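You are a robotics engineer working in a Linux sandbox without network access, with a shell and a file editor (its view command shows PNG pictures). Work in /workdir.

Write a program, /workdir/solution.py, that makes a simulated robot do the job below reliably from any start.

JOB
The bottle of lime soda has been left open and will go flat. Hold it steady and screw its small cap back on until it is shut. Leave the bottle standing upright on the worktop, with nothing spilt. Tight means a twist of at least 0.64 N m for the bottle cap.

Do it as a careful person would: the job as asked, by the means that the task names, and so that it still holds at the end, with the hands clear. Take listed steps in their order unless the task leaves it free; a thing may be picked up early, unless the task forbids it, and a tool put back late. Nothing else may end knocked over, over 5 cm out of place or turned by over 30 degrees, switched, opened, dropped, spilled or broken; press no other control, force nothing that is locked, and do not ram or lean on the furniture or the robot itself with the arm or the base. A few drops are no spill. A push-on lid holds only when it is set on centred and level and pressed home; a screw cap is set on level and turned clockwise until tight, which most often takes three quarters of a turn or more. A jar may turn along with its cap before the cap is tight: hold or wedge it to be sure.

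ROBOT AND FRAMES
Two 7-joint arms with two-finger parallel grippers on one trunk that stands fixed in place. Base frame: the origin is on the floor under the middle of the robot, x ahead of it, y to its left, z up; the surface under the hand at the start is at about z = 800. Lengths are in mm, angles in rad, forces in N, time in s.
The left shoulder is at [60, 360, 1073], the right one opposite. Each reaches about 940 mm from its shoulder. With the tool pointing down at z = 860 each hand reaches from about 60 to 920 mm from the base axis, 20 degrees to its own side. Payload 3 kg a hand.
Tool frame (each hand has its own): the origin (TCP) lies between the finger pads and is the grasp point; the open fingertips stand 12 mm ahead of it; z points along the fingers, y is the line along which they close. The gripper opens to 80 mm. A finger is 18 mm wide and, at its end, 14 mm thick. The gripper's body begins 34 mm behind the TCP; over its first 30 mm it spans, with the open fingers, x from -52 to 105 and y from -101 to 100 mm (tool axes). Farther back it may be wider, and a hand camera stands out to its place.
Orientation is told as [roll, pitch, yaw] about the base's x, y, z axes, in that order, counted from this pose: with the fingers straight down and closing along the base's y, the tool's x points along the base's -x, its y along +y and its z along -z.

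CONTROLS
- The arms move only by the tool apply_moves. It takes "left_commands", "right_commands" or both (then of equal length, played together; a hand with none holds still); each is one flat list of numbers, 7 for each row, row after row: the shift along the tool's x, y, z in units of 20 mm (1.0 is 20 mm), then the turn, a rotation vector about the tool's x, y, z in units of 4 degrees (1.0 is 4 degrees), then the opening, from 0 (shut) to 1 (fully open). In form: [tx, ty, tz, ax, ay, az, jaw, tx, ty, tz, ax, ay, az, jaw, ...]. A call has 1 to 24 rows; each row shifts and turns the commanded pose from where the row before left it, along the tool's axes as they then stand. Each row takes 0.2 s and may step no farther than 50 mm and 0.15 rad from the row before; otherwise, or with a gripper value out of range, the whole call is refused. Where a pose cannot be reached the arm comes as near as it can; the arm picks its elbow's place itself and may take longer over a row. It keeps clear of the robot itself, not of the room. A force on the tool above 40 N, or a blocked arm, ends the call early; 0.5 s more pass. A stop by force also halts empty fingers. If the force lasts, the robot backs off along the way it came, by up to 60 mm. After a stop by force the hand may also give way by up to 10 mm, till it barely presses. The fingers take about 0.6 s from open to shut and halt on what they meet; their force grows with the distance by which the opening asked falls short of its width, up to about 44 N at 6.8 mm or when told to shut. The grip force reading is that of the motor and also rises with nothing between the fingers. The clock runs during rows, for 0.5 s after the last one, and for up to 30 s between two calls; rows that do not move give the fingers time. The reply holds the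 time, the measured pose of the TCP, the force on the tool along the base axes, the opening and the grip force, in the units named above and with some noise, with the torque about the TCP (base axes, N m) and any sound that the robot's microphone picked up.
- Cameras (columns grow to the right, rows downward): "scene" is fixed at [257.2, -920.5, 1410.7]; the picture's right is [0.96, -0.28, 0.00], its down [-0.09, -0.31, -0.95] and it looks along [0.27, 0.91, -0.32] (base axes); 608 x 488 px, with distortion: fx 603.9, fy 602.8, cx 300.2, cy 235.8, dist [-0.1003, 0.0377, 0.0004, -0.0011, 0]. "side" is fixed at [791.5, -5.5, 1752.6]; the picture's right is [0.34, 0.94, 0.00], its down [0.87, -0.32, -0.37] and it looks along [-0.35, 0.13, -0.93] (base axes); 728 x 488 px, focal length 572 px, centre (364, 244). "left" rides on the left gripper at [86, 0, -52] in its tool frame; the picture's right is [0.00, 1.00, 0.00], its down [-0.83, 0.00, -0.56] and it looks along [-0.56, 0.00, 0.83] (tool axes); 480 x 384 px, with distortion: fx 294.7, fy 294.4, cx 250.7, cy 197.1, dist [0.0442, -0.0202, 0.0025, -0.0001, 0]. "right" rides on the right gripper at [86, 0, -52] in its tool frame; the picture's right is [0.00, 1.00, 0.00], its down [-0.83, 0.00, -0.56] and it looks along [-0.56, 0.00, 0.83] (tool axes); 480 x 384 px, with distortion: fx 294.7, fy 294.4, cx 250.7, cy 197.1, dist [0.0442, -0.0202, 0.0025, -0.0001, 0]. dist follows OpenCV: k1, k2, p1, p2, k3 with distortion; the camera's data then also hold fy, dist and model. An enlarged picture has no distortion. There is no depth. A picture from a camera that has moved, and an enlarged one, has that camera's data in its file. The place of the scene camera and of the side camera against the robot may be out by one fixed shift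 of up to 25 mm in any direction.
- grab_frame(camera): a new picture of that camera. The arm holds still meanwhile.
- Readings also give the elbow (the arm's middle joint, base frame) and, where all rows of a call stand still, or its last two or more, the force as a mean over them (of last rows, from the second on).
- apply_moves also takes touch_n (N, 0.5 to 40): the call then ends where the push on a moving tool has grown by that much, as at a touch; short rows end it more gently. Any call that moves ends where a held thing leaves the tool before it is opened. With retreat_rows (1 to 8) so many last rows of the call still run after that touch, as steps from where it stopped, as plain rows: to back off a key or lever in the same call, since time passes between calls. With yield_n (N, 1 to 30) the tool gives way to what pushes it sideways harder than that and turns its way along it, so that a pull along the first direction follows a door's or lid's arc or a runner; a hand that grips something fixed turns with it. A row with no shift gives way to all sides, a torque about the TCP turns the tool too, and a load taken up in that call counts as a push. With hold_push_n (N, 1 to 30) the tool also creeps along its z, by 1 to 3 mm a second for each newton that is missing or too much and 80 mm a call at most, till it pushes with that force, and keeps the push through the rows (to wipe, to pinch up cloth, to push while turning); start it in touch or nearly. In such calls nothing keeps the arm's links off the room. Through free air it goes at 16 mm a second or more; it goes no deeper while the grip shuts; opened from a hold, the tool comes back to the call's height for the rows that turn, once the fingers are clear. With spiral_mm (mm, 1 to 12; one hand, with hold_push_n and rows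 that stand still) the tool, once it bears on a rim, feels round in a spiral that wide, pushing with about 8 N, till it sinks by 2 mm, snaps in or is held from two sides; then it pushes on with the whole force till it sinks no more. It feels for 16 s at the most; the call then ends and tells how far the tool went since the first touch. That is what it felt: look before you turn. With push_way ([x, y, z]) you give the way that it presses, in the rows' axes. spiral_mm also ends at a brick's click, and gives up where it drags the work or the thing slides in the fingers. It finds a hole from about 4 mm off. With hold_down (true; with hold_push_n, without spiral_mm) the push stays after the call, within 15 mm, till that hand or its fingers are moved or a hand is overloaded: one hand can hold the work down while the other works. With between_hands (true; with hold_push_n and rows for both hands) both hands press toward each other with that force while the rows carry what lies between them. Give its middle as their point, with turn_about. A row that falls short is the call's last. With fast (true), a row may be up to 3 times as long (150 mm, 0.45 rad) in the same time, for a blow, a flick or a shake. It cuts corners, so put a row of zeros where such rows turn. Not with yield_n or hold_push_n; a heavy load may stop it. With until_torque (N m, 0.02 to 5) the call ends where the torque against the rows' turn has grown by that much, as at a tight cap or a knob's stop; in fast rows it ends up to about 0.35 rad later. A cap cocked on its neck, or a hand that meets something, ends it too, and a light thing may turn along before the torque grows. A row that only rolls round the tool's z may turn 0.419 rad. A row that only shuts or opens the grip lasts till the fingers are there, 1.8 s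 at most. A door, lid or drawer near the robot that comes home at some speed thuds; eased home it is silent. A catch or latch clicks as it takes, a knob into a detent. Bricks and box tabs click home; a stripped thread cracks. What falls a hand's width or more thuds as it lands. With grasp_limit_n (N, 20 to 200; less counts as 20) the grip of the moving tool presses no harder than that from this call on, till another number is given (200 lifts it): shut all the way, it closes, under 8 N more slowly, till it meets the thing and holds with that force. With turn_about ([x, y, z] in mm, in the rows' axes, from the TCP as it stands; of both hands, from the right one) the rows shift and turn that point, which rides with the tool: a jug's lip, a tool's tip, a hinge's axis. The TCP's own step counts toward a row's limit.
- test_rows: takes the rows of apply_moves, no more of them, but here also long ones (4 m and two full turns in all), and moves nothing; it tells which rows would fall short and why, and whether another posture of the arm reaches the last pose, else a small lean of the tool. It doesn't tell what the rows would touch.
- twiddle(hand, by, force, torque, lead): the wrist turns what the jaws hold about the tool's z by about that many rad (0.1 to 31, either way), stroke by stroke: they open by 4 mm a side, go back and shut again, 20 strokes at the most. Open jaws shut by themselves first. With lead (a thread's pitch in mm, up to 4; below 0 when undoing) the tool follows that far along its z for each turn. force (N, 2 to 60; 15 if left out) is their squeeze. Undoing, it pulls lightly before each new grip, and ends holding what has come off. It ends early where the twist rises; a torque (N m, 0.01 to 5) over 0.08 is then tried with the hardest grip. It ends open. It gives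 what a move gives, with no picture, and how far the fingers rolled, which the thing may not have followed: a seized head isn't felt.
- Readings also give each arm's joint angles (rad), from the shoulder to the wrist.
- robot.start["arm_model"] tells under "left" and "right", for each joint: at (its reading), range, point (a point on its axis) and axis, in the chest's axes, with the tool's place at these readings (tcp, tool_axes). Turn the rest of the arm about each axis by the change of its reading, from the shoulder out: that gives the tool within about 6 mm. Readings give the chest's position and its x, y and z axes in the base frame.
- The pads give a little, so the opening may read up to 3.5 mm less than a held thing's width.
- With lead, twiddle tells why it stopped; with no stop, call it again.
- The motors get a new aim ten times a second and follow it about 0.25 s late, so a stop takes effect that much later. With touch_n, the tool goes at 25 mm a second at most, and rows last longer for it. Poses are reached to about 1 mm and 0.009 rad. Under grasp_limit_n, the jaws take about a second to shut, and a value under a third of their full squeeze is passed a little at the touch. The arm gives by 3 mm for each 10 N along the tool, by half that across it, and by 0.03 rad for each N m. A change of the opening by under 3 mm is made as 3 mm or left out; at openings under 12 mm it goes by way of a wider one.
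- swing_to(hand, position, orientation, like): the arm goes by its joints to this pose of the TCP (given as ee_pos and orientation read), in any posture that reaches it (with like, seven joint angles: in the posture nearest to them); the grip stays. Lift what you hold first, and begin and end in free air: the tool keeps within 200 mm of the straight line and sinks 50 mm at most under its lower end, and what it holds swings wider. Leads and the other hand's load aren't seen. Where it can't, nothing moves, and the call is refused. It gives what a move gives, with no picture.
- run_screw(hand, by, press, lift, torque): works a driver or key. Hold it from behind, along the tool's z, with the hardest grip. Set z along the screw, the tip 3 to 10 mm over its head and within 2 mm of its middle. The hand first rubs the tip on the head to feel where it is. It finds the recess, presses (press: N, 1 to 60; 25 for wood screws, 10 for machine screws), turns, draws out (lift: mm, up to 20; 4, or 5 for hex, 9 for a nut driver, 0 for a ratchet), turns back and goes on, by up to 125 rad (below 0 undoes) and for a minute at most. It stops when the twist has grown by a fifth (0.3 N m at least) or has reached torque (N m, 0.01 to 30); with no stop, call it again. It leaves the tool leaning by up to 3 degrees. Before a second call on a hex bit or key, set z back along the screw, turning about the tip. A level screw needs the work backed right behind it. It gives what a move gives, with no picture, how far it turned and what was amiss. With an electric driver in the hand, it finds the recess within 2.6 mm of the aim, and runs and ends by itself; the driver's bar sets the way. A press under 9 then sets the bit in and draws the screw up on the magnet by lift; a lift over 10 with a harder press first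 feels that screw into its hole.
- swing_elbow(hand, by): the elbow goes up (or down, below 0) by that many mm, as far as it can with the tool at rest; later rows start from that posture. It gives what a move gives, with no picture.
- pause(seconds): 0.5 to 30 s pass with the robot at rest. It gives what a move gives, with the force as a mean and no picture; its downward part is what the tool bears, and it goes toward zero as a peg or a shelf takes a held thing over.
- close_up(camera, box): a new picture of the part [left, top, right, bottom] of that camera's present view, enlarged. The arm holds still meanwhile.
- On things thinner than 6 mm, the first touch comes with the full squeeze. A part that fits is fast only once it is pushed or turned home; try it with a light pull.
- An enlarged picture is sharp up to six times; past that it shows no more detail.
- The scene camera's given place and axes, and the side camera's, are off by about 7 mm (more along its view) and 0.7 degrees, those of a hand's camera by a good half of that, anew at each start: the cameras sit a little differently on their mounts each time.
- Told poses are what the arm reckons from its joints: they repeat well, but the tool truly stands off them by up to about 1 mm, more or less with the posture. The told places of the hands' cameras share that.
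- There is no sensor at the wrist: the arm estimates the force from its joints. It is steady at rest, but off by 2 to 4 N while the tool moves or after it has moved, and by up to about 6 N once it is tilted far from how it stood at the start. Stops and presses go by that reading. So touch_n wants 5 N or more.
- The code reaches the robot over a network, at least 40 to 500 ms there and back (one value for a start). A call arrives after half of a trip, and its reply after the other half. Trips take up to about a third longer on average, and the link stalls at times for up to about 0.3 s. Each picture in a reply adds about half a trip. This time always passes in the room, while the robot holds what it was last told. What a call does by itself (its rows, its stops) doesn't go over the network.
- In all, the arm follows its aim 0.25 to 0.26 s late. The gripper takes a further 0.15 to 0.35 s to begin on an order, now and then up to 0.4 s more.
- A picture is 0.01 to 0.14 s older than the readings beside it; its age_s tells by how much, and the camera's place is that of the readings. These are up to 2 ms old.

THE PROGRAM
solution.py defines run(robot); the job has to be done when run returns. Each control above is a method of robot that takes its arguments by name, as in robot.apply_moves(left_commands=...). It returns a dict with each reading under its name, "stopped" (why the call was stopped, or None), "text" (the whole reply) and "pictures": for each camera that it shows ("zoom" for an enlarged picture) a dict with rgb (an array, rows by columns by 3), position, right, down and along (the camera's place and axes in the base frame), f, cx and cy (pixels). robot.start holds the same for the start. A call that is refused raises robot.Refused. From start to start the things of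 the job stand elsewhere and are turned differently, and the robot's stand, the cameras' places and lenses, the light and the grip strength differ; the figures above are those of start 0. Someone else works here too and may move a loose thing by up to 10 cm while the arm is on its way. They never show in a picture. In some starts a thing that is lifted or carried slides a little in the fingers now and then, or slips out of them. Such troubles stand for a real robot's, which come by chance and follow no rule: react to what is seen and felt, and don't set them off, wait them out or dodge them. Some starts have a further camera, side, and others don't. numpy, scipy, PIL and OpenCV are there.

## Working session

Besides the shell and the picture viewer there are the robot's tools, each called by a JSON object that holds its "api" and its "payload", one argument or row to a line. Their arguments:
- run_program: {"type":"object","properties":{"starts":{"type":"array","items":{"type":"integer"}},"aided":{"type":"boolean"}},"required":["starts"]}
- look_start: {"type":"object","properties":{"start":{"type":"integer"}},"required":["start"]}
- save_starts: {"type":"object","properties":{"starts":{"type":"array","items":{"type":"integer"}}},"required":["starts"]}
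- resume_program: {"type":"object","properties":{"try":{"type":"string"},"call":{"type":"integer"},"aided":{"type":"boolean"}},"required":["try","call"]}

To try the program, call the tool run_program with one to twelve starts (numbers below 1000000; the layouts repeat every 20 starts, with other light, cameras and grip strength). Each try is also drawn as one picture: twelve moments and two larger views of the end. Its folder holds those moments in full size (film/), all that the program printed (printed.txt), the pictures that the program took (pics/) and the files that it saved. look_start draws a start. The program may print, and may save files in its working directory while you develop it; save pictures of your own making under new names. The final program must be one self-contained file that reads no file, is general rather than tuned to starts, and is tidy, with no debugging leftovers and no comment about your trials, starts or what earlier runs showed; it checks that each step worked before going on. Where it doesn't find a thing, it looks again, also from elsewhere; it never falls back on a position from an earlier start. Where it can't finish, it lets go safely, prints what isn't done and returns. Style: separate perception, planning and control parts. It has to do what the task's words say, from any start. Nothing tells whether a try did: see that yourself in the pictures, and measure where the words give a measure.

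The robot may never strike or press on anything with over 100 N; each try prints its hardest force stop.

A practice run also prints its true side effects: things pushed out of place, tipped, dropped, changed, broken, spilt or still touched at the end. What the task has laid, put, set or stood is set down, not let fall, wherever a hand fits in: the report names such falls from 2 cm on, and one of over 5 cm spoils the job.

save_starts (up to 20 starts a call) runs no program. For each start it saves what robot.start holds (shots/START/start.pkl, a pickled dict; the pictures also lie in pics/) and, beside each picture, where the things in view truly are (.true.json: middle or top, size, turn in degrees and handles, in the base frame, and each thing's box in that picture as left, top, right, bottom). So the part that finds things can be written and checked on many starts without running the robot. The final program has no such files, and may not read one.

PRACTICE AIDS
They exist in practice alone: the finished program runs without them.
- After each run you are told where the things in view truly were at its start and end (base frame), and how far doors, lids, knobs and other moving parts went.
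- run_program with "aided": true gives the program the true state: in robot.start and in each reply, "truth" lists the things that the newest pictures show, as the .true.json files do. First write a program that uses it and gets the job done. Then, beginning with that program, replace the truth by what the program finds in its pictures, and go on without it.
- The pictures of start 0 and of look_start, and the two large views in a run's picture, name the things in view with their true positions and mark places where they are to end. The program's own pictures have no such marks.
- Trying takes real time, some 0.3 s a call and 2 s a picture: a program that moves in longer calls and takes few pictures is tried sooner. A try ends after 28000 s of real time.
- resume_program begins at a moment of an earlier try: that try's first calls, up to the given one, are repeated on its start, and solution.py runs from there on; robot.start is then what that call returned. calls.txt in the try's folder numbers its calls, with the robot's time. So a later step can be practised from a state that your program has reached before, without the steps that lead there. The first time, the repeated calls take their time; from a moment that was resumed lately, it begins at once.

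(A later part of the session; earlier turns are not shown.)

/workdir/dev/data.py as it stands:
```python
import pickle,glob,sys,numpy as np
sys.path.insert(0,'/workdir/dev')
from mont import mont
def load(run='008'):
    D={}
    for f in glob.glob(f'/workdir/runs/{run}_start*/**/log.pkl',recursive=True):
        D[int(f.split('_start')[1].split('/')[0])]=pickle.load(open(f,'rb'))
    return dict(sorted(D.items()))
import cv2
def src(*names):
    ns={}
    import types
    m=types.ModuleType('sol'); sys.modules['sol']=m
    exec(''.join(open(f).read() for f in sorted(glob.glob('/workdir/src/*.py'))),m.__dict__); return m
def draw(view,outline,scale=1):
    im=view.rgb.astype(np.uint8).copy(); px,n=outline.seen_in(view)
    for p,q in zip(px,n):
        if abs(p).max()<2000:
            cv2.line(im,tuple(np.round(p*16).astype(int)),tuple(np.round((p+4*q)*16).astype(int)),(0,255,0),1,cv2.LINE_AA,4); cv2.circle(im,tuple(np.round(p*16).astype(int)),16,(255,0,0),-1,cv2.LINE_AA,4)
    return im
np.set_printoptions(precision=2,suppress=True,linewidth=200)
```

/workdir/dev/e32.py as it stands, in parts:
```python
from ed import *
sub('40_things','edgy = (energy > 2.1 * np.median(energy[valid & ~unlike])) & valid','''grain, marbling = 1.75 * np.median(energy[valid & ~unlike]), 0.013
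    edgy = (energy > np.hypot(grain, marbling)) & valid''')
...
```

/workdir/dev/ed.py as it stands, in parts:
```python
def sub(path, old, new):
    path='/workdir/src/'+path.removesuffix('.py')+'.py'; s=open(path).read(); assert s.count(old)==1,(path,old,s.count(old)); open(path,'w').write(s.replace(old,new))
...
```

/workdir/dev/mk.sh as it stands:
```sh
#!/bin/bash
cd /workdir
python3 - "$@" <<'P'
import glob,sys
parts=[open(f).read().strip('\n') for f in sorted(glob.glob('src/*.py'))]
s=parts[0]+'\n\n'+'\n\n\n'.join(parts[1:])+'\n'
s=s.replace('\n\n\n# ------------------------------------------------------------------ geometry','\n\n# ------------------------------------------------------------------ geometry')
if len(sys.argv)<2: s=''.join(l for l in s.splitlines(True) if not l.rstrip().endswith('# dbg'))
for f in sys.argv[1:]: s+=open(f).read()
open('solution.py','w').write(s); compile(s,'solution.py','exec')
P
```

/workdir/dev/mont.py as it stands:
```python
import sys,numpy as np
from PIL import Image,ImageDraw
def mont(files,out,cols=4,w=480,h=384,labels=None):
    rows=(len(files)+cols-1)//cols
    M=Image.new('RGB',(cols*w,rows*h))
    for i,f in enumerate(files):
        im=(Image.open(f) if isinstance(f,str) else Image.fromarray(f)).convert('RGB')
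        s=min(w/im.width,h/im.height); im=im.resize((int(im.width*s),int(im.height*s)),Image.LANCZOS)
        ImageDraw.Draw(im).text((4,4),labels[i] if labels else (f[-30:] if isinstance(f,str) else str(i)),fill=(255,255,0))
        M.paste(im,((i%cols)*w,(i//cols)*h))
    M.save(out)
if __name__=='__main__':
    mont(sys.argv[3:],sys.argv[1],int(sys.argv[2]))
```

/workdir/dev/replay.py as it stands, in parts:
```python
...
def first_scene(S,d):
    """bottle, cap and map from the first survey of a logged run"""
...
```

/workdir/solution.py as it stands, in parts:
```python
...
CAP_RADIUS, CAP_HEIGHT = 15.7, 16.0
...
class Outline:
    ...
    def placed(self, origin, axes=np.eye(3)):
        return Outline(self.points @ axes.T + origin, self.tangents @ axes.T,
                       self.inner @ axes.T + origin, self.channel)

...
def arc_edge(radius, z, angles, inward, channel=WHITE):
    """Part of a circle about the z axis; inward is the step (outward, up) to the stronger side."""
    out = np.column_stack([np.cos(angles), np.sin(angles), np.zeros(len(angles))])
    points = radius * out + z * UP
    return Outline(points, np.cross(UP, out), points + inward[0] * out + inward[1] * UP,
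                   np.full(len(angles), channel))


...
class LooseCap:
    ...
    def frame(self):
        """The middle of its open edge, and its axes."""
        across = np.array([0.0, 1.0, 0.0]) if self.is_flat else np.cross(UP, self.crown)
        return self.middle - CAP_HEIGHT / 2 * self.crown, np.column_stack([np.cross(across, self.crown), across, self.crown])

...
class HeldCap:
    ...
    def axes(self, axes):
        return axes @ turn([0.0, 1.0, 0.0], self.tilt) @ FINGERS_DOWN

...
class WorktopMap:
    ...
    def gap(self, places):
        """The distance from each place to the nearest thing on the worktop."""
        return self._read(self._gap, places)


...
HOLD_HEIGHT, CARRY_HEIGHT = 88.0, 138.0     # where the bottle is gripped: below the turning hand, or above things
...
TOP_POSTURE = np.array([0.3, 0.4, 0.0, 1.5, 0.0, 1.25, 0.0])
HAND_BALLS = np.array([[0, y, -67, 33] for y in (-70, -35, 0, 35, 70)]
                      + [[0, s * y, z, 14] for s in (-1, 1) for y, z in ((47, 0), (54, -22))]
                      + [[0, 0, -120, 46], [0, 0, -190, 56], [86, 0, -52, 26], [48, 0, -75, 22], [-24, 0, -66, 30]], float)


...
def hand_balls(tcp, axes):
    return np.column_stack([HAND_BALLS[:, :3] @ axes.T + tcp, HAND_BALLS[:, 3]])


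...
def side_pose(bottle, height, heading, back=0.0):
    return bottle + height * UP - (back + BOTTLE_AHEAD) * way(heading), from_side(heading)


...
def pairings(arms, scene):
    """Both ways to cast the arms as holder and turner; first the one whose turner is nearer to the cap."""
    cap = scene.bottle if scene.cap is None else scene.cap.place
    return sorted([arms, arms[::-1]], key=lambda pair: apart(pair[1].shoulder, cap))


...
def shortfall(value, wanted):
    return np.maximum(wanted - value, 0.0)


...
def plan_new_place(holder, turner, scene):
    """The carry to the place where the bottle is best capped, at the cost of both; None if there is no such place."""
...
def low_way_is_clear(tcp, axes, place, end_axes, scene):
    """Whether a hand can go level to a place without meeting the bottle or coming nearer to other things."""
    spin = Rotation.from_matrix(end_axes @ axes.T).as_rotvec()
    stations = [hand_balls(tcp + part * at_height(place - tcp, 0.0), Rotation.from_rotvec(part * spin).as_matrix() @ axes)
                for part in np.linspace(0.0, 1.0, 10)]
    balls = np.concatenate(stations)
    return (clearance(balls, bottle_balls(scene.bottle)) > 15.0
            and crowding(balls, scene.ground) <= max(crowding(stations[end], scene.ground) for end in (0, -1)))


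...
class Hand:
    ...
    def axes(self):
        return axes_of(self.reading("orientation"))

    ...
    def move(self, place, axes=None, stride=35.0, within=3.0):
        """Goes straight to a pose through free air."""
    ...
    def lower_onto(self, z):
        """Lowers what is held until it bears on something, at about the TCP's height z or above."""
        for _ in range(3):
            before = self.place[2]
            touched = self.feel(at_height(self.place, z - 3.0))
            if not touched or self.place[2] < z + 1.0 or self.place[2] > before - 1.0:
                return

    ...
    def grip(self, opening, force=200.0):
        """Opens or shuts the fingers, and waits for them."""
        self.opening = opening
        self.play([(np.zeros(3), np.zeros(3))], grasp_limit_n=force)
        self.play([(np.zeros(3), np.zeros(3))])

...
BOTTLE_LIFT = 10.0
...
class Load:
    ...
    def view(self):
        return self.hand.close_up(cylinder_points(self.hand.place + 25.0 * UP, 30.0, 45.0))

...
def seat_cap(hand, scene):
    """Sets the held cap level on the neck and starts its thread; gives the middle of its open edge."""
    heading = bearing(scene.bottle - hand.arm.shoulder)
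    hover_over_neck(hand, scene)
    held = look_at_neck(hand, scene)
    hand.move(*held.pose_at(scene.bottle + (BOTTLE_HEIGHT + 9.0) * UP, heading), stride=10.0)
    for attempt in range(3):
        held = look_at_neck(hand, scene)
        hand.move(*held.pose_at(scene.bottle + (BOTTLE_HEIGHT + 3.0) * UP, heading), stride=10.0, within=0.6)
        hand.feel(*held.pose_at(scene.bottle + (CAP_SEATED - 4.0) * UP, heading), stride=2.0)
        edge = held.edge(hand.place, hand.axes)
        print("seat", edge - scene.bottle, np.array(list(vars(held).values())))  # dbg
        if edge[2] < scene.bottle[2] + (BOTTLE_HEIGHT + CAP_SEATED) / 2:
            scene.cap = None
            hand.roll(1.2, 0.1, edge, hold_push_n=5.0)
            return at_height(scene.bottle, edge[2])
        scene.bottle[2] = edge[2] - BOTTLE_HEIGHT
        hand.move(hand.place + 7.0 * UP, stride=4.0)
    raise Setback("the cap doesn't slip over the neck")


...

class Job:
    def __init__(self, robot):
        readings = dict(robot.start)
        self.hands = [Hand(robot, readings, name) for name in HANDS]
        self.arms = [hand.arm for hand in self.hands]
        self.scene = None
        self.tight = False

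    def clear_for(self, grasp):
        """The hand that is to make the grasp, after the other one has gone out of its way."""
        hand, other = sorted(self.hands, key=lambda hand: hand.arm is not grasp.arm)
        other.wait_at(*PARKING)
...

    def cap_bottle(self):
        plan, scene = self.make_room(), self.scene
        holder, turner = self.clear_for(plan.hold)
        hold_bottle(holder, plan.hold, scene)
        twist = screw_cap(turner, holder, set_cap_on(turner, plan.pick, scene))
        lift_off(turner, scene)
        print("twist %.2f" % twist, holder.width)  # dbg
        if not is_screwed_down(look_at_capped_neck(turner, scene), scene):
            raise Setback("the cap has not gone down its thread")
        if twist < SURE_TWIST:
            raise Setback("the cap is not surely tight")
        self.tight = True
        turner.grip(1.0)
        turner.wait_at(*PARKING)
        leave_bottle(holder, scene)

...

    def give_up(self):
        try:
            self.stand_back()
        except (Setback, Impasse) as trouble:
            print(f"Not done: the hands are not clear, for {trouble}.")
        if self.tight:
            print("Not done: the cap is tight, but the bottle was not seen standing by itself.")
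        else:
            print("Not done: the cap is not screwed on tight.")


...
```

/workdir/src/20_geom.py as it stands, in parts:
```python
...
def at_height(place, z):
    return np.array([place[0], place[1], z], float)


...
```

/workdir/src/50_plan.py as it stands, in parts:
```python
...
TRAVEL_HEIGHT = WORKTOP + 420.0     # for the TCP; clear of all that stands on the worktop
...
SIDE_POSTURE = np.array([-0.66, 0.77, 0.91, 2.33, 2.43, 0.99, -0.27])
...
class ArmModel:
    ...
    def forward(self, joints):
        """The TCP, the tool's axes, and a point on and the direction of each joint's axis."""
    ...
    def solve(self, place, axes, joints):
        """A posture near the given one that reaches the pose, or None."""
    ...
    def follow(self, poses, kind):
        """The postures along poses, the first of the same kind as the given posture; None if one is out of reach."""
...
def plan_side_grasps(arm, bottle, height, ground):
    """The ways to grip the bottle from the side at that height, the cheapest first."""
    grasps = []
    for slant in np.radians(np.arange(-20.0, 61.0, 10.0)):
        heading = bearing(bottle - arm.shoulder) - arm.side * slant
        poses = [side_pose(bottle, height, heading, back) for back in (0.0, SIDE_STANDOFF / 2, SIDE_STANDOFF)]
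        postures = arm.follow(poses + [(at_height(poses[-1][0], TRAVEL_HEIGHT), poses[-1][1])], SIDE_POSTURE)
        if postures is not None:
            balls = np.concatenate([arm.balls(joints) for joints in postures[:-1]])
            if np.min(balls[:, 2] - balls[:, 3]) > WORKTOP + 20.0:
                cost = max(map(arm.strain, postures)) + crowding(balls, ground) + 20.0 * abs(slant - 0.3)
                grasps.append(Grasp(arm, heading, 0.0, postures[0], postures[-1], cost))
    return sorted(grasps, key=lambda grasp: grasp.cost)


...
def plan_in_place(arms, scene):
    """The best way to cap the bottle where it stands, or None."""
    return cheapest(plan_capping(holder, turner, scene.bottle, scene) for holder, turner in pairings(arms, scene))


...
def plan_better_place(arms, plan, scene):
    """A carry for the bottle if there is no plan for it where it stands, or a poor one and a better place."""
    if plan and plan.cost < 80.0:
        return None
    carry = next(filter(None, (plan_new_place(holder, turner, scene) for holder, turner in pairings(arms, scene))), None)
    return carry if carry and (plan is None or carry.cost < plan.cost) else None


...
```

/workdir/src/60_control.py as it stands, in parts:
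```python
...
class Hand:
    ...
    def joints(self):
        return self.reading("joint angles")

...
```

```bash
cd /workdir && cat runs/033_start40/printed.txt | head -40; python3 dev/calls.py 033_start40 46 130 q | grep -v "close_up\|pause\|fit \|grab" | cut -c1-260 | head -30; python3 - <<'P'
import pickle
s=pickle.load(open('/workdir/shots/0/start.pkl','rb'))
print(s['arm_model']['left']['range'])
P
```

```text
neck 0.84 1.00 0.53
cap 1.00 hollow 0.99 cos 0.72
plan [573.05 145.42] [726.41 -80.95] (61, 1) None
Setback: the left hand fell short of its aim.
neck 0.84 1.00 0.53
cap 1.00 hollow 0.99 cos 0.72
plan [573.89 145.5 ] [727.11 -80.5 ] (49, 1) None
facets [57.8, 56.8, 58.5] -8 56.8
seat [  0.24   0.14 205.87] [-1.41  0.07 15.23 -0.  ]
-1 0 -1 1 |
-1 0 14 14 |
6 15 20 29 39 47 52 56 58 67 69 63 65 70 79 75 76 78 77 56 56 53 63 68 70 73 70 82 85 |
twist 0.83 56.5
capped [576.78 146.22 200.27] 0.93
back 0.91 [ 0.79 -0.5   0.1 ]
Done: the cap is tight and the bottle stands upright.
46 39.3 l swing<hold_bottle<cap_bottle 0 {} [434.7, 234.2, 1219.2] [2.321, 1.567, -1.391] F [-0.3, -0.6, 0.0] T [-0.08, -0.01, 0.43] w 80.0 0.1 ('q', array([-0.41, -1.22,  0.62,  2.94,  2.33,  0.88,  1.33]))  
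47 41.4 l move<approach_bottle<hold_bottle 10 {} [435.0, 233.8, 1029.1] [-2.777, 1.569, -0.209] F [0.2, 1.2, -0.9] T [-0.15, 0.08, 0.16] w 80.0 0.1 ('q', array([ 0.88, -0.72, -0.91,  3.03,  2.59,  0.8 , -0.19]))  
48 42.3 l grip<release_bottle<back_off 1 {'grasp_limit_n': 200.0} [435.0, 234.4, 1029.5] [2.562, 1.571, -1.15] F [0.3, 1.0, -0.8] T [-0.19, 0.05, 0.31] w 80.0 0.0 ('q', array([ 0.88, -0.73, -0.9 ,  3.03,  2.59,  0.79, -0.19]))  
49 43.2 l grip<release_bottle<back_off 1 {} [434.9, 234.3, 1029.4] [2.569, 1.571, -1.143] F [0.3, 0.7, -1.0] T [-0.19, 0.03, 0.34] w 80.0 0.1 ('q', array([ 0.88, -0.73, -0.9 ,  3.03,  2.59,  0.79, -0.19]))  
50 44.3 l move<draw_back<rise 2 {} [434.8, 233.9, 1064.2] [1.986, 1.571, -1.724] F [0.2, -0.9, -2.5] T [-0.34, -0.22, 0.11] w 80.0 0.0 ('q', array([ 0.83, -0.84, -0.8 ,  3.  ,  2.66,  0.65, -0.18]))  
51 46.0 l move<rise<stand_back 5 {} [434.6, 235.2, 1220.9] [1.548, 1.569, -2.166] F [1.6, -0.5, -0.9] T [-0.17, -0.08, 0.22] w 80.0 0.0 ('q', array([ 0.71, -0.99, -0.39,  2.74,  2.75,  0.2 ,  0.06]))  
52 50.6 l swing<wait_at<survey 0 {} [560.7, 230.4, 1219.7] [-0.004, 0.0, -0.003] F [-0.3, -1.8, -1.8] T [0.19, -0.25, -0.03] w 80.0 0.0 ('q', array([ 0.29, -0.14, -0.04,  1.85, -0.  ,  1.43,  0.25]))  
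53 52.4 r swing<wait_at<survey 0 {} [560.0, -229.8, 1219.6] [-0.002, 0.0, 0.002] F [-0.4, -1.3, 1.1] T [0.15, -0.13, 0.04] w 80.0 0.0 ('q', array([ 0.25, -0.14,  0.01,  1.85,  0.  ,  1.44,  0.25]))  
66 60.0 r swing<wait_at<survey 0 {} [470.0, -330.0, 1220.2] [0.0, -0.004, 0.599] F [0.0, -0.1, 0.8] T [-0.06, -0.03, -0.09] w 80.0 0.1 ('q', array([ 0.05, -0.47,  0.02,  2.16,  0.01,  1.45, -0.53]))  
67 62.0 l swing<wait_at<survey 0 {} [469.7, 329.8, 1220.1] [0.0, 0.0, -0.602] F [0.3, -2.5, -1.2] T [0.57, -0.08, 0.0] w 80.0 0.1 ('q', array([ 0.06, -0.47,  0.01,  2.16,  0.01,  1.45, -0.53]))  
94 82.9 r swing<wait_at<clear_for 0 {} [419.9, -440.1, 1219.9] [0.0, -0.002, 0.002] F [-0.4, 0.4, 0.4] T [0.03, -0.1, 0.0] w 80.0 0.1 ('q', array([-0.23, -0.6 ,  0.01,  2.26,  0.  ,  1.48, -0.22]))  
95 86.7 l swing<hold_bottle<cap_bottle 0 {} [453.1, 257.0, 1220.1] [1.15, 1.567, -2.735] F [1.1, -0.6, -1.3] T [-0.14, -0.25, 0.21] w 80.0 0.1 ('q', array([-0.64, -1.1 ,  0.55,  2.91,  2.16,  1.28,  1.29]))  
96 89.4 l move<approach_bottle<hold_bottle 10 {} [454.2, 256.6, 888.0] [-2.199, 1.567, 0.199] F [0.9, 0.5, 0.9] T [-0.29, 0.15, 0.4] w 80.0 0.0 ('q', array([-0.55,  0.27,  0.36,  2.87,  2.2 ,  1.49, -0.05]))  
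99 93.0 l move<approach_bottle<hold_bottle 2 {} [497.5, 219.8, 887.7] [-0.4, 1.571, 1.999] F [1.9, -0.9, 0.6] T [-0.04, 0.03, 0.17] w 80.0 0.0 ('q', array([-0.47,  0.33,  0.44,  2.76,  2.34,  1.41, -0.04]))  
102 95.8 l move<approach_bottle<hold_bottle 2 {} [535.1, 183.8, 887.8] [-1.028, 1.571, 1.372] F [0.1, -1.2, 0.2] T [-0.26, 0.09, 0.38] w 80.0 0.0 ('q', array([-0.4 ,  0.39,  0.48,  2.64,  2.44,  1.34, -0.04]))  
105 99.2 l move<approach_bottle<hold_bottle 5 {} [575.4, 146.2, 888.3] [-0.752, 1.571, 1.646] F [1.6, 0.1, 0.2] T [-0.23, -0.04, 0.29] w 80.0 0.1 ('q', array([-0.36,  0.48,  0.54,  2.49,  2.5 ,  1.24, -0.06]))  
106 102.4 l grip<grip_bottle<hold_bottle 1 {'grasp_limit_n': 24.0} [575.3, 146.6, 888.4] [1.859, 1.571, -2.037] F [1.3, -0.6, 0.7] T [-0.4, -0.23, 0.26] w 57.8 20.7 ('q', array([-0.36,  0.48,  0.54,  2.49,  2.5 ,  1.24, -0.06]))  
107 103.3 l grip<grip_bottle<hold_bottle 1 {} [575.3, 146.6, 888.4] [2.592, 1.571, -1.298] F [2.4, -1.3, 0.6] T [-0.24, -0.25, 0.25] w 57.8 21.6 ('q', array([-0.36,  0.48,  0.54,  2.49,  2.5 ,  1.24, -0.06]))  
108 104.6 l grip<release_bottle<hold_bottle 1 {'grasp_limit_n': 200.0} [576.1, 146.1, 888.2] [2.671, 1.571, -1.22] F [1.0, -0.2, 0.3] T [-0.2, -0.01, 0.25] w 79.8 0.2 ('q', array([-0.36,  0.48,  0.54,  2.49,  2.5 ,  1.24, -0.06]))  
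109 105.5 l grip<release_bottle<hold_bottle 1 {} [576.1, 146.1, 888.2] [2.63, 1.571, -1.258] F [1.0, -0.5, 0.4] T [-0.2, 0.0, 0.27] w 79.8 0.1 ('q', array([-0.36,  0.48,  0.54,  2.49,  2.5 ,  1.24, -0.06]))  
110 107.2 l move<grip_bottle<hold_bottle 5 {} [574.8, 147.0, 888.3] [-3.089, 1.571, -0.867] F [1.5, -0.4, -0.5] T [-0.09, -0.1, 0.16] w 79.8 0.1 ('q', array([-0.37,  0.49,  0.5 ,  2.44,  2.26,  1.23,  0.05]))  
111 109.5 l grip<grip_bottle<hold_bottle 1 {'grasp_limit_n': 24.0} [575.2, 147.3, 888.5] [3.091, 1.571, -0.97] F [0.9, 0.3, 3.0] T [-0.18, -0.09, 0.06] w 57.2 19.3 ('q', array([-0.37,  0.5 ,  0.5 ,  2.44,  2.26,  1.23,  0.05]))  
112 110.4 l grip<grip_bottle<hold_bottle 1 {} [575.1, 147.3, 888.5] [-3.131, 1.571, -0.909] F [1.6, -0.1, -0.5] T [-0.32, -0.16, 0.02] w 56.8 22.9 ('q', array([-0.37,  0.49,  0.5 ,  2.44,  2.26,  1.23,  0.05]))  
113 111.7 l grip<release_bottle<hold_bottle 1 {'grasp_limit_n': 200.0} [574.9, 147.2, 887.6] [3.06, 1.571, -1.0] F [1.9, -0.5, -1.0] T [-0.13, -0.08, 0.1] w 79.8 0.0 ('q', array([-0.37,  0.5 ,  0.5 ,  2.44,  2.26,  1.23,  0.05]))  
114 112.5 l grip<release_bottle<hold_bottle 1 {} [574.9, 147.2, 887.7] [-3.14, 1.571, -0.917] F [2.0, -0.4, -0.6] T [-0.09, -0.06, 0.09] w 79.8 0.1 ('q', array([-0.37,  0.5 ,  0.5 ,  2.44,  2.26,  1.23,  0.05]))  
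115 115.0 l move<grip_bottle<hold_bottle 9 {} [575.0, 146.5, 888.0] [-1.167, 1.57, 1.405] F [1.2, -1.0, -3.2] T [-0.16, -0.27, 0.28] w 79.8 0.1 ('q', array([-0.35,  0.47,  0.58,  2.53,  2.75,  1.29, -0.16]))  
116 116.9 l grip<grip_bottle<hold_bottle 1 {'grasp_limit_n': 24.0} [575.0, 146.4, 887.9] [-1.157, 1.571, 1.415] F [0.9, -1.4, -2.8] T [-0.29, -0.38, 0.23] w 59.5 15.7 ('q', array([-0.35,  0.47,  0.58,  2.53,  2.75,  1.29, -0.16]))  
117 117.8 l grip<grip_bottle<hold_bottle 1 {} [574.9, 146.4, 887.9] [-1.11, 1.571, 1.463] F [1.7, -1.8, -3.1] T [-0.3, -0.48, 0.18] w 58.5 21.2 ('q', array([-0.35,  0.47,  0.58,  2.53,  2.75,  1.29, -0.16]))  
118 119.1 l grip<release_bottle<hold_bottle 1 {'grasp_limit_n': 200.0} [575.3, 146.3, 888.0] [-1.021, 1.571, 1.552] F [1.1, -1.2, -3.3] T [-0.37, -0.23, 0.17] w 80.0 0.1 ('q', array([-0.35,  0.47,  0.58,  2.53,  2.75,  1.28, -0.16]))  
119 120.0 l grip<release_bottle<hold_bottle 1 {} [575.3, 146.2, 888.0] [-1.03, 1.571, 1.542] F [1.0, -1.2, -3.3] T [-0.37, -0.24, 0.17] w 80.0 0.1 ('q', array([-0.35,  0.47,  0.58,  2.53,  2.75,  1.28, -0.16]))  
[[-2.86234, 2.86234], [-1.72788, 1.72788], [-2.86234, 2.86234], [0.10472, 3.03687], [-2.86234, 2.86234], [-0.57596, 3.12414], [-3.64774, 2.07694]]
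```

```bash
cd /workdir && cat dev/t26.py; cat dev/t23.py; cat dev/replay.py; cat dev/tail.py
```

```text
from data import *
for d in sorted(glob.glob('/workdir/runs/'+sys.argv[1])):
    try: L=[e for e in pickle.load(open(d+'/log.pkl','rb'))['log'] if e['kind']=='call']
    except Exception: continue
    for i,e in enumerate(L):
        if e['name']=='swing_to' and 'approach_bottle' in e['who']:
            h=e['kw']['hand']; k=h+'_joint angles'; last=[x for x in L[i+1:i+16] if 'approach_bottle' in x['who'] and x['name']=='apply_moves'][-1]
            print(d.split('/')[-1],h[0],np.array(e['reply'][k]),np.array(L[i+1]['reply'][k]),np.array(last['reply'][k])[:3],int(last['reply'][h+'_ee_pos'][2]))
from replay import *
S=src(); job,sc=first_scene(S,'/workdir/runs/'+sys.argv[1]); arms=job.arms; G=sc.ground
print(sc.bottle,sc.cap.place, 'limits',arms[0].low,arms[0].high)
for arm in arms:
    for g in S.plan_side_grasps(arm,sc.bottle,S.CARRY_HEIGHT,G)[:3]:
        print(arm.side,'%.2f %.0f'%(g.heading,g.cost),g.joints,g.entry)
for h,t in S.pairings(arms,sc):
    c=S.plan_new_place(h,t,sc)
    if c:
        end=c.stations[-1][0]; bend,rc=S.bottle_route(sc.bottle,end,sc); cp=S.plan_capping(h,t,end,sc)
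        print(h.side,c.grasp.arm.side,end,'total %.0f route %.0f grasp %.0f capping %.0f hold %.0f'%(c.cost,rc,c.grasp.cost,cp.cost,cp.hold.cost),bend)
im=np.dstack([np.clip(G._room*2,0,255),np.clip(G._gap,0,255),(G._gap==0)*255]).astype(np.uint8); im=cv2.resize(im,None,fx=4,fy=4,interpolation=0)
for p,r in((sc.bottle,32),(sc.cap.place,16)):
    q=(p[:2]-G.CORNER)/5*4; cv2.circle(im,(int(q[1]),int(q[0])),int(r*.8),(255,255,255),1)
cv2.imwrite('dev/v.png',im[60:640,200:960,::-1])
from data import *
import os
class Replay:
    class Refused(Exception): pass
    def __init__(s,d):
        L=pickle.load(open(os.path.join(d,'log.pkl'),'rb')); s.start=L['start']; s.calls=[e for e in L['log'] if e['kind']=='call']; s.i=0
    def __getattr__(s,name):
        def call(**kw):
            e=s.calls[s.i]; assert e['name']==name,(s.i,e['name'],name); s.i+=1; return e['reply']
        return call
def first_scene(S,d):
    """bottle, cap and map from the first survey of a logged run"""
    R=Replay(d); job=S.Job(R); hands=job.hands; tiles=[]; rd=hands[0].readings; H={h.name:h for h in hands}; T={}
    for e in R.calls:
        if 'survey' not in e['who']: break
        rd.update(e['reply'])
        if e['name']=='grab_frame':
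            h=H[e['kw']['camera']]; p=e['reply']['pictures'][h.name]; f=S.fit_mount_error(h.view_of(p),h.width); h.mount=h.mount.corrected(f.values)
        if e['name']=='close_up' and e['who'][2] in('survey','<listcomp>'): tiles.append(H[e['kw']['camera']].view_of(e['reply']['pictures']['zoom']))
    F=[e for e in pickle.load(open(os.path.join(d,'log.pkl'),'rb'))['log'] if e['kind']=='fit' and 'survey' in e['who']+['survey'*('find_cap' in e['who'] or 'find_bottle' in e['who'])]][:12]
    b=max([f for f in F if 'measure_bottle' in f['who']][:2],key=lambda f:f['support'])['values']; c=max([f for f in F if 'find_cap' in f['who']][:3],key=lambda f:f['support'])['values']
    bottle=S.at_height(b,800); cap=S.LooseCap(S.at_height(c,800),S.UP)
    job.tiles=tiles
    return job,S.Scene(bottle,cap,S.WorktopMap(tiles,bottle,cap))


# ---- development logging
import pickle, warnings, traceback, sys
np.set_printoptions(precision=2, suppress=True, linewidth=200)
LOG = []
class Spy:
    def __init__(s, robot):
        s._r = robot; s.start = robot.start; s.Refused = robot.Refused
        if not all(n in (s.start.get('pictures') or {}) for n in HANDS):
            readings = dict(robot.start); pics = {}
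            for n in HANDS:
                r = robot.grab_frame(camera=n); pics.update(r['pictures']); readings.update(r)
            readings['pictures'] = pics
            s.start = readings
    def __getattr__(s, name):
        def call(**kw):
            f = sys._getframe(1); who = []
            while f is not None and len(who) < 9:
                who.append(f.f_code.co_name); f = f.f_back
            r = getattr(s._r, name)(**kw)
            LOG.append(dict(kind='call', name=name, kw=kw, reply=r, who=who))
            return r
        return call
_fit_outline = fit_outline
def fit_outline(view, shape, guess, spread, reach):
    fit = _fit_outline(view, shape, guess, spread, reach)
    f = sys._getframe(1); who = []
    while f is not None and len(who) < 6:
        who.append(f.f_code.co_name); f = f.f_back
    LOG.append(dict(kind='fit', who=who, guess=np.array(guess, float), values=fit.values, support=fit.support, outline=vars(shape(fit.values)), position=view.position, axes=view.axes, tcp=view.tcp, tool=view.tool))
    return fit
_run = run
def run(robot):
    warnings.simplefilter('ignore')
    try:
        _run(Spy(robot))
    except Exception:
        traceback.print_exc(file=sys.stdout)
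    pickle.dump(dict(start=robot.start, log=LOG), open('log.pkl', 'wb'))
```

```bash
cd /workdir && cat dev/t27.py; cat dev/data.py; cat dev/ed.py; ls runs | tail -60 | tr '\n' ' '
```

```text
from replay import *
S=src(); ims=[]; lab=[]; seen=set()
for d in sorted(glob.glob('/workdir/runs/'+sys.argv[1])):
    st=int(d.split('start')[1])
    if st in seen: continue
    try: job,sc=first_scene(S,d)
    except Exception as e: continue
    if len(job.tiles)<8: continue
    seen.add(st); G=sc.ground; arms=job.arms
    plan=S.plan_in_place(arms,sc); c=S.plan_better_place(arms,plan,sc)
    print(st,sc.bottle[:2],plan and (round(plan.cost),plan.hold.arm.side),c and (round(c.cost),c.grasp.arm.side,c.stations[-1][0][:2],c.grasp.entry[:3]),flush=True)
    im=np.dstack([np.clip(G._room*2,0,255),np.clip(G._gap,0,255),(G._gap==0)*255]).astype(np.uint8); im=cv2.resize(im,None,fx=4,fy=4,interpolation=0)
    for p,r in [(sc.bottle,32),(sc.cap.place,16)]+[(s[0],4) for s in (c.stations if c else [])]:
        q=(p[:2]-G.CORNER)/5*4; cv2.circle(im,(int(q[1]),int(q[0])),int(r*.8),(255,255,255),2)
    ims.append(im[100:620,200:960]); lab.append(str(st))
mont(ims,'/workdir/dev/v.png',4,380,260,lab)
import pickle,glob,sys,numpy as np
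sys.path.insert(0,'/workdir/dev')
from mont import mont
def load(run='008'):
    D={}
    for f in glob.glob(f'/workdir/runs/{run}_start*/**/log.pkl',recursive=True):
        D[int(f.split('_start')[1].split('/')[0])]=pickle.load(open(f,'rb'))
    return dict(sorted(D.items()))
import cv2
def src(*names):
    ns={}
    import types
    m=types.ModuleType('sol'); sys.modules['sol']=m
    exec(''.join(open(f).read() for f in sorted(glob.glob('/workdir/src/*.py'))),m.__dict__); return m
def draw(view,outline,scale=1):
    im=view.rgb.astype(np.uint8).copy(); px,n=outline.seen_in(view)
    for p,q in zip(px,n):
        if abs(p).max()<2000:
            cv2.line(im,tuple(np.round(p*16).astype(int)),tuple(np.round((p+4*q)*16).astype(int)),(0,255,0),1,cv2.LINE_AA,4); cv2.circle(im,tuple(np.round(p*16).astype(int)),16,(255,0,0),-1,cv2.LINE_AA,4)
    return im
np.set_printoptions(precision=2,suppress=True,linewidth=200)
def sub(path, old, new):
    path='/workdir/src/'+path.removesuffix('.py')+'.py'; s=open(path).read(); assert s.count(old)==1,(path,old,s.count(old)); open(path,'w').write(s.replace(old,new))
def between(path, a, b, new):
    path='/workdir/src/'+path.removesuffix('.py')+'.py'; s=open(path).read(); i=s.index(a); j=s.index(b,i) if b else len(s); open(path,'w').write(s[:i]+new+s[j:])
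015_start6 016_start0 016_start1 016_start15 016_start2 016_start4 016_start8 017_start0 017_start1 017_start15 017_start2 017_start4 017_start8 018_start0 018_start1 018_start15 018_start2 018_start4 018_start8 019_start10 019_start11 019_start12 019_start3 019_start5 019_start6 019_start7 019_start9 020_start3 021_start3 022_start9 023_start9 024_start9 025_start9 026_start10 026_start13 026_start3 026_start9 027_start0 028_start3 029_start14 029_start15 029_start16 029_start17 029_start18 029_start19 029_start3 029_start6 030_start0 030_start19 031_start19 031_start21 032_start3 033_start22 033_start24 033_start25 033_start27 033_start28 033_start31 033_start32 033_start40 
```

```bash
cd /workdir && cat > dev/t31.py <<'P'
from replay import *
from multiprocessing import Pool
S=src()
def one(lay):
    for d in sorted(glob.glob('/workdir/runs/0[12345]*_start*'),reverse=True):
        st=int(d.split('start')[1])
        if st%20!=lay or d.split('/')[-1][:3] in('020','021','023','024','025','028','031','032'): continue
        try: job,sc=first_scene(S,d)
        except Exception as e: continue
        if len(job.tiles)<8: continue
        arms=job.arms
        plan=S.plan_in_place(arms,sc); c=S.plan_better_place(arms,plan,sc)
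        g=c.grasp if c else plan.hold
        pl,ax=g.arm.forward(g.entry)[:2]; mid=g.arm.solve(S.at_height(pl,1060),ax,g.entry)
        return f"{d.split('/')[-1]} {sc.bottle[:2]} {plan and (round(plan.cost),int(plan.hold.arm.side),round(plan.hold.heading,2))} {c and (round(c.cost),int(c.grasp.arm.side),round(c.grasp.heading,2),c.stations[-1][0][:2])} q4 {g.joints[3]:.2f} {g.entry[3]:.2f} {None if mid is None else round(mid[3],2)}"
if __name__=='__main__':
    with Pool(4) as p:
        for r in p.imap(one,range(20)): print(r,flush=True)
P
nproc; time python3 dev/t31.py | tee dev/plans_before.txt
```

```text
2
033_start40 [573.05 145.42] (49, 1, np.float64(-0.75)) None q4 2.47 2.92 None
018_start1 [692.93 121.32] None (77, 1, np.float64(-0.88), array([650., 120.])) q4 2.06 2.50 2.57
033_start22 [668.72  68.68] (25, 1, np.float64(-0.97)) None q4 2.03 2.50 2.57
029_start3 [608.34 -69.19] None (93, 1, np.float64(-1.19), array([630.,  60.])) q4 1.99 2.44 2.49
033_start24 [624.8   46.05] (26, 1, np.float64(-1.03)) None q4 2.13 2.58 2.66
033_start25 [581.95  61.81] (21, 1, np.float64(-1.22)) None q4 2.22 2.54 2.61
029_start6 [911.31 132.36] None (205, 1, np.float64(-0.44), array([630., 120.])) q4 1.13 1.79 1.96
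033_start27 [637.73 160.04] None (71, 1, np.float64(-1.03), array([630., 100.])) q4 2.23 2.52 2.58
033_start28 [599.75 177.18] (43, 1, np.float64(-1.02)) None q4 2.32 2.62 2.69
026_start9 [575.35 160.48] (57, 1, np.float64(-0.72)) None q4 2.48 2.93 None
026_start10 [640.31 164.7 ] None (74, 1, np.float64(-1.02), array([590., 160.])) q4 2.23 2.51 2.58
033_start31 [655.79 158.26] None (75, 1, np.float64(-1.02), array([630.,  80.])) q4 2.18 2.47 2.53
033_start32 [757.24 121.94] None (100, 1, np.float64(-0.68), array([630., 120.])) q4 1.87 2.40 2.47
026_start13 [721.27  55.29] None (74, 1, np.float64(-0.78), array([650.,  20.])) q4 1.91 2.43 2.5
029_start14 [657.33 297.39] None (118, 1, np.float64(-0.8), array([630., 120.])) q4 2.27 2.54 2.61
029_start15 [550.74 108.91] (21, 1, np.float64(-1.35)) None q4 2.31 2.46 2.53
029_start16 [789.49  23.31] None (122, 1, np.float64(-1.13), array([590.,  80.])) q4 1.50 1.91 1.97
029_start17 [ 748.67 -171.78] None (146, -1, np.float64(0.62), array([630.,  60.])) q4 1.96 2.48 2.56
029_start18 [ 769.16 -220.46] None (155, -1, np.float64(0.54), array([650.,  20.])) q4 1.93 2.45 2.53
030_start19 [593.38 121.12] (26, 1, np.float64(-1.12)) None q4 2.27 2.58 2.66
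real	0m25.391s
user	0m46.610s
sys	0m2.222s
```

```bash
cd /workdir/dev && python3 - <<'P'
from ed import *
sub('50_plan','''        postures = arm.follow(poses + [(at_height(poses[-1][0], TRAVEL_HEIGHT), poses[-1][1])], SIDE_POSTURE)
        if postures is not None:
            balls = np.concatenate([arm.balls(joints) for joints in postures[:-1]])
''','''        above = [(at_height(poses[-1][0], z), poses[-1][1]) for z in (arm.shoulder[2], TRAVEL_HEIGHT)]
        postures = arm.follow(poses + above, SIDE_POSTURE)
        if postures is not None:
            balls = np.concatenate([arm.balls(joints) for joints in postures[:len(poses)]])
''')
P
cd /workdir; python3 dev/t31.py > dev/plans_after.txt; diff dev/plans_before.txt dev/plans_after.txt
```

```text
1,20c1,20
< 033_start40 [573.05 145.42] (49, 1, np.float64(-0.75)) None q4 2.47 2.92 None
< 018_start1 [692.93 121.32] None (77, 1, np.float64(-0.88), array([650., 120.])) q4 2.06 2.50 2.57
< 033_start22 [668.72  68.68] (25, 1, np.float64(-0.97)) None q4 2.03 2.50 2.57
< 029_start3 [608.34 -69.19] None (93, 1, np.float64(-1.19), array([630.,  60.])) q4 1.99 2.44 2.49
< 033_start24 [624.8   46.05] (26, 1, np.float64(-1.03)) None q4 2.13 2.58 2.66
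< 033_start25 [581.95  61.81] (21, 1, np.float64(-1.22)) None q4 2.22 2.54 2.61
< 029_start6 [911.31 132.36] None (205, 1, np.float64(-0.44), array([630., 120.])) q4 1.13 1.79 1.96
< 033_start27 [637.73 160.04] None (71, 1, np.float64(-1.03), array([630., 100.])) q4 2.23 2.52 2.58
< 033_start28 [599.75 177.18] (43, 1, np.float64(-1.02)) None q4 2.32 2.62 2.69
< 026_start9 [575.35 160.48] (57, 1, np.float64(-0.72)) None q4 2.48 2.93 None
< 026_start10 [640.31 164.7 ] None (74, 1, np.float64(-1.02), array([590., 160.])) q4 2.23 2.51 2.58
< 033_start31 [655.79 158.26] None (75, 1, np.float64(-1.02), array([630.,  80.])) q4 2.18 2.47 2.53
< 033_start32 [757.24 121.94] None (100, 1, np.float64(-0.68), array([630., 120.])) q4 1.87 2.40 2.47
< 026_start13 [721.27  55.29] None (74, 1, np.float64(-0.78), array([650.,  20.])) q4 1.91 2.43 2.5
< 029_start14 [657.33 297.39] None (118, 1, np.float64(-0.8), array([630., 120.])) q4 2.27 2.54 2.61
< 029_start15 [550.74 108.91] (21, 1, np.float64(-1.35)) None q4 2.31 2.46 2.53
< 029_start16 [789.49  23.31] None (122, 1, np.float64(-1.13), array([590.,  80.])) q4 1.50 1.91 1.97
< 029_start17 [ 748.67 -171.78] None (146, -1, np.float64(0.62), array([630.,  60.])) q4 1.96 2.48 2.56
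< 029_start18 [ 769.16 -220.46] None (155, -1, np.float64(0.54), array([650.,  20.])) q4 1.93 2.45 2.53
< 030_start19 [593.38 121.12] (26, 1, np.float64(-1.12)) None q4 2.27 2.58 2.66
---
> 033_start40 [573.05 145.42] (84, 1, np.float64(-0.92)) None q4 2.42 2.82 2.93
> 018_start1 [692.93 121.32] None (90, -1, np.float64(1.52), array([650., 120.])) q4 1.47 1.74 1.81
> 033_start22 [668.72  68.68] (37, 1, np.float64(-1.32)) None q4 1.91 2.14 2.21
> 029_start3 [608.34 -69.19] None (114, 1, np.float64(-1.71), array([630.,  60.])) q4 1.79 1.85 1.92
> 033_start24 [624.8   46.05] (35, 1, np.float64(-1.38)) None q4 2.01 2.22 2.29
> 033_start25 [581.95  61.81] (27, 1, np.float64(-1.39)) None q4 2.15 2.34 2.41
> 029_start6 [911.31 132.36] None (220, 1, np.float64(-0.44), array([630., 120.])) q4 1.13 1.78 1.96
> 033_start27 [637.73 160.04] None (83, -1, np.float64(1.78), array([630., 100.])) q4 1.43 1.55 1.63
> 033_start28 [599.75 177.18] (49, 1, np.float64(-1.37)) None q4 2.17 2.20 2.28
> 026_start9 [575.35 160.48] (93, 1, np.float64(-0.89)) None q4 2.43 2.83 2.94
> 026_start10 [640.31 164.7 ] None (83, -1, np.float64(1.61), array([590., 160.])) q4 1.53 1.79 1.86
> 033_start31 [655.79 158.26] None (86, -1, np.float64(1.59), array([630., 140.])) q4 1.49 1.76 1.83
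> 033_start32 [757.24 121.94] None (108, -1, np.float64(1.3), array([630., 120.])) q4 1.27 1.75 1.81
> 026_start13 [721.27  55.29] None (91, -1, np.float64(1.43), array([650.,  20.])) q4 1.53 1.80 1.87
> 029_start14 [657.33 297.39] None (128, -1, np.float64(1.36), array([630., 120.])) q4 1.06 1.71 1.78
> 029_start15 [550.74 108.91] (27, 1, np.float64(-1.52)) None q4 2.23 2.24 2.33
> 029_start16 [789.49  23.31] None (133, 1, np.float64(-1.13), array([590.,  80.])) q4 1.50 1.91 1.97
> 029_start17 [ 748.67 -171.78] None (164, 1, np.float64(-1.36), array([630.,  60.])) q4 1.13 1.66 1.72
> 029_start18 [ 769.16 -220.46] None (175, -1, np.float64(1.24), array([650.,  20.])) q4 1.68 1.76 1.84
> 030_start19 [593.38 121.12] (33, 1, np.float64(-1.29)) None q4 2.21 2.38 2.45
```

```bash
cd /workdir/dev && python3 - <<'P'
from ed import *
sub('50_plan','''        above = [(at_height(poses[-1][0], z), poses[-1][1]) for z in (arm.shoulder[2], TRAVEL_HEIGHT)]
        postures = arm.follow(poses + above, SIDE_POSTURE)
        if postures is not None:
            balls = np.concatenate([arm.balls(joints) for joints in postures[:len(poses)]])
''','''        entry, tightest = ((at_height(poses[-1][0], z), poses[-1][1]) for z in (TRAVEL_HEIGHT, arm.shoulder[2]))
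        postures = arm.follow(poses + [entry], SIDE_POSTURE)
        if postures is not None and arm.solve(*tightest, postures[-1]) is not None:
            balls = np.concatenate([arm.balls(joints) for joints in postures[:-1]])
''')
P
cd /workdir; python3 dev/t31.py > dev/plans_after.txt; diff dev/plans_before.txt dev/plans_after.txt
```

```text
1c1
< 033_start40 [573.05 145.42] (49, 1, np.float64(-0.75)) None q4 2.47 2.92 None
---
> 033_start40 [573.05 145.42] (65, 1, np.float64(-0.92)) None q4 2.42 2.81 2.92
10c10
< 026_start9 [575.35 160.48] (57, 1, np.float64(-0.72)) None q4 2.48 2.93 None
---
> 026_start9 [575.35 160.48] (74, 1, np.float64(-0.89)) None q4 2.43 2.82 2.93
```

```bash
cd /workdir && dev/mk.sh && awk 'length>120{print FILENAME":"FNR": "length": "$0}' solution.py; python3 - <<'P'
import ast,re
s=open('/workdir/solution.py').read(); t=ast.parse(s)
names=[]
for n in ast.walk(t):
    if isinstance(n,(ast.FunctionDef,ast.ClassDef)): names.append(n.name)
for n in t.body:
    if isinstance(n,ast.Assign):
        for x in ast.walk(n):
            if isinstance(x,ast.Name) and isinstance(x.ctx,ast.Store): names.append(x.id)
for n in set(names):
    if len(re.findall(r'\b'+n+r'\b',s))<2: print('unused',n)
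for f in ast.walk(t):
    if isinstance(f,ast.FunctionDef):
        st={x.id for x in ast.walk(f) if isinstance(x,ast.Name) and isinstance(x.ctx,ast.Store)}|{a.arg for a in f.args.args}
        ld={x.id for x in ast.walk(f) if isinstance(x,ast.Name) and isinstance(x.ctx,ast.Load)}
        if st-ld-{'_','self'}: print(f.name,st-ld)
for x in ast.walk(t):
    if isinstance(x,ast.Attribute) and isinstance(x.ctx,ast.Store):
        if len(re.findall(r'\.'+x.attr+r'\b',s))<2: print('attr',x.attr)
P
wc solution.py; grep -n "print" solution.py
```

```text
solution.py:332: 122:         return fingers.placed(view.position + spin @ (view.tcp - view.position - error[:3] @ view.axes), spin @ view.tool)
solution.py:384: 125:         return self.middle - CAP_HEIGHT / 2 * self.crown, np.column_stack([np.cross(across, self.crown), across, self.crown])
solution.py:413: 123:         rings = [arc_edge(radius, CAP_HEIGHT, np.linspace(0, 2 * np.pi, 36), (0, 0)).placed(edge, own) for radius in radii]
solution.py:640: 123:                       + [[0, 0, -120, 46], [0, 0, -190, 56], [86, 0, -52, 26], [48, 0, -75, 22], [-24, 0, -66, 30]], float)
solution.py:937: 121:     carry = next(filter(None, (plan_new_place(holder, turner, scene) for holder, turner in pairings(arms, scene))), None)
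solution.py:983: 122:                 + 5.0 * shortfall(room, 100.0) + 50.0 * shortfall(room, 45.0) + shortfall(scene.ground.gap(places), 170.0)
solution.py:1027: 122:     stations = [hand_balls(tcp + part * at_height(place - tcp, 0.0), Rotation.from_rotvec(part * spin).as_matrix() @ axes)
solution.py:1413: 121:                 hand.move(*side_pose(at_height(place, scene.bottle[2]), CARRY_HEIGHT + BOTTLE_LIFT, heading), stride=8.0)
unused run
seat_cap {'attempt'}
 1803  9722 81440 solution.py
1784:            print(f"Not done: the hands are not clear, for {trouble}.")
1786:            print("Not done: the cap is tight, but the bottle was not seen standing by itself.")
1788:            print("Not done: the cap is not screwed on tight.")
1796:                print("Done: the cap is tight and the bottle stands upright.")
1799:            print(f"Setback: {setback}.")
1801:            print(f"Impasse: {impasse}.")
```

```bash
cd /workdir/dev && python3 - <<'P'
from ed import *
sub('40_things','''        return fingers.placed(view.position + spin @ (view.tcp - view.position - error[:3] @ view.axes), spin @ view.tool)
''','''        seen_tcp = view.position + spin @ (view.tcp - view.position - error[:3] @ view.axes)
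        return fingers.placed(seen_tcp, spin @ view.tool)
''')
sub('40_things','''        return self.middle - CAP_HEIGHT / 2 * self.crown, np.column_stack([np.cross(across, self.crown), across, self.crown])
''','''        own = np.column_stack([np.cross(across, self.crown), across, self.crown])
        return self.middle - CAP_HEIGHT / 2 * self.crown, own
''')
sub('40_things','''        rings = [arc_edge(radius, CAP_HEIGHT, np.linspace(0, 2 * np.pi, 36), (0, 0)).placed(edge, own) for radius in radii]
''','''        angles = np.linspace(0, 2 * np.pi, 36)
        rings = [arc_edge(radius, CAP_HEIGHT, angles, (0, 0)).placed(edge, own) for radius in radii]
''')
sub('50_plan','''HAND_BALLS = np.array([[0, y, -67, 33] for y in (-70, -35, 0, 35, 70)]
                      + [[0, s * y, z, 14] for s in (-1, 1) for y, z in ((47, 0), (54, -22))]
                      + [[0, 0, -120, 46], [0, 0, -190, 56], [86, 0, -52, 26], [48, 0, -75, 22], [-24, 0, -66, 30]], float)
''','''
# Centres and radii of balls that cover the palm, the open fingers, the wrist and the camera, in the tool frame.
HAND_BALLS = np.array([[0, y, -67, 33] for y in (-70, -35, 0, 35, 70)]
                      + [[0, s * y, z, 14] for s in (-1, 1) for y, z in ((47, 0), (54, -22))]
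                      + [[0, 0, -120, 46], [0, 0, -190, 56]]
                      + [[86, 0, -52, 26], [48, 0, -75, 22], [-24, 0, -66, 30]], float)
''')
sub('50_plan','''    carry = next(filter(None, (plan_new_place(holder, turner, scene) for holder, turner in pairings(arms, scene))), None)
''','''    carries = (plan_new_place(holder, turner, scene) for holder, turner in pairings(arms, scene))
    carry = next(filter(None, carries), None)
''')
sub('50_plan','''                + 5.0 * shortfall(room, 100.0) + 50.0 * shortfall(room, 45.0) + shortfall(scene.ground.gap(places), 170.0)
''','''                + 5.0 * shortfall(room, 100.0) + 50.0 * shortfall(room, 45.0)
                + 1.0 * shortfall(scene.ground.gap(places), 170.0)
''')
sub('50_plan','''    spin = Rotation.from_matrix(end_axes @ axes.T).as_rotvec()
    stations = [hand_balls(tcp + part * at_height(place - tcp, 0.0), Rotation.from_rotvec(part * spin).as_matrix() @ axes)
''','''    shift, spin = at_height(place - tcp, 0.0), Rotation.from_matrix(end_axes @ axes.T).as_rotvec()
    stations = [hand_balls(tcp + part * shift, Rotation.from_rotvec(part * spin).as_matrix() @ axes)
''')
sub('70_job','''                hand.move(*side_pose(at_height(place, scene.bottle[2]), CARRY_HEIGHT + BOTTLE_LIFT, heading), stride=8.0)
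''','''                foot = at_height(place, scene.bottle[2] + BOTTLE_LIFT)
                hand.move(*side_pose(foot, CARRY_HEIGHT, heading), stride=8.0)
''')
sub('70_job','for attempt in range(3):','for _ in range(3):')
sub('70_job','''class Job:
    def __init__''','''class Job:
    """The hands, what was last seen, and whether the cap has been found tight."""

    def __init__''')
sub('70_job','''    def cap_bottle(self):
''','''    def cap_bottle(self):
        """Holds the bottle, screws the cap on, checks that it is down and tight, and lets go."""
''')
sub('70_job','''    def give_up(self):
''','''    def give_up(self):
        """Lets go safely and tells what isn't done."""
''')
P
cd /workdir; dev/mk.sh && awk 'length>120{print FILENAME":"FNR": "length": "$0}' solution.py; grep -n "^# ---" solution.py; sed -n 30,42p solution.py; python3 -c "import solution"; rm -rf __pycache__
```

```text
16:# ------------------------------------------------------------------ dimensions
36:# ------------------------------------------------------------------ geometry
103:# ------------------------------------------------------------------ perception: pictures and outlines
282:# ------------------------------------------------------------------ perception: the things
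629:# ------------------------------------------------------------------ planning
1042:# ------------------------------------------------------------------ control
1235:# ------------------------------------------------------------------ the job: looking
1310:# ------------------------------------------------------------------ the job: the bottle
1453:# ------------------------------------------------------------------ the job: the cap
1698:# ------------------------------------------------------------------ the job: its course
CAP_CROWN_RADIUS, CAP_CROWN_HEIGHT = 15.35, 15.5
CAP_BELOW = 14.4                # its open edge, from the TCP of a hand whose fingertips just clear the worktop
CAP_SEATED, CAP_SHUT = 206.5, 201.0     # its open edge over the bottle's foot: just set on, and screwed down
THREAD_LEAD = 2.9
TIGHT = 0.64

# ------------------------------------------------------------------ geometry

UP = np.array([0.0, 0.0, 1.0])
FINGERS_DOWN = np.diag([-1.0, 1.0, -1.0])


def unit(v):
```

```bash
cd /workdir/dev && python3 - <<'P'
from ed import *
sub('70_job','''        self.tight = True
        turner.grip(1.0)
''','''        self.tight = True
        print(f"The cap is down its thread and bore a twist of {twist:.2f} N m.")
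        turner.grip(1.0)
''')
P
cd /workdir; dev/mk.sh; grep -c dbg solution.py; tail -5 solution.py
```

```text
0
            print(f"Setback: {setback}.")
        except Impasse as impasse:
            print(f"Impasse: {impasse}.")
            break
    job.give_up()
```

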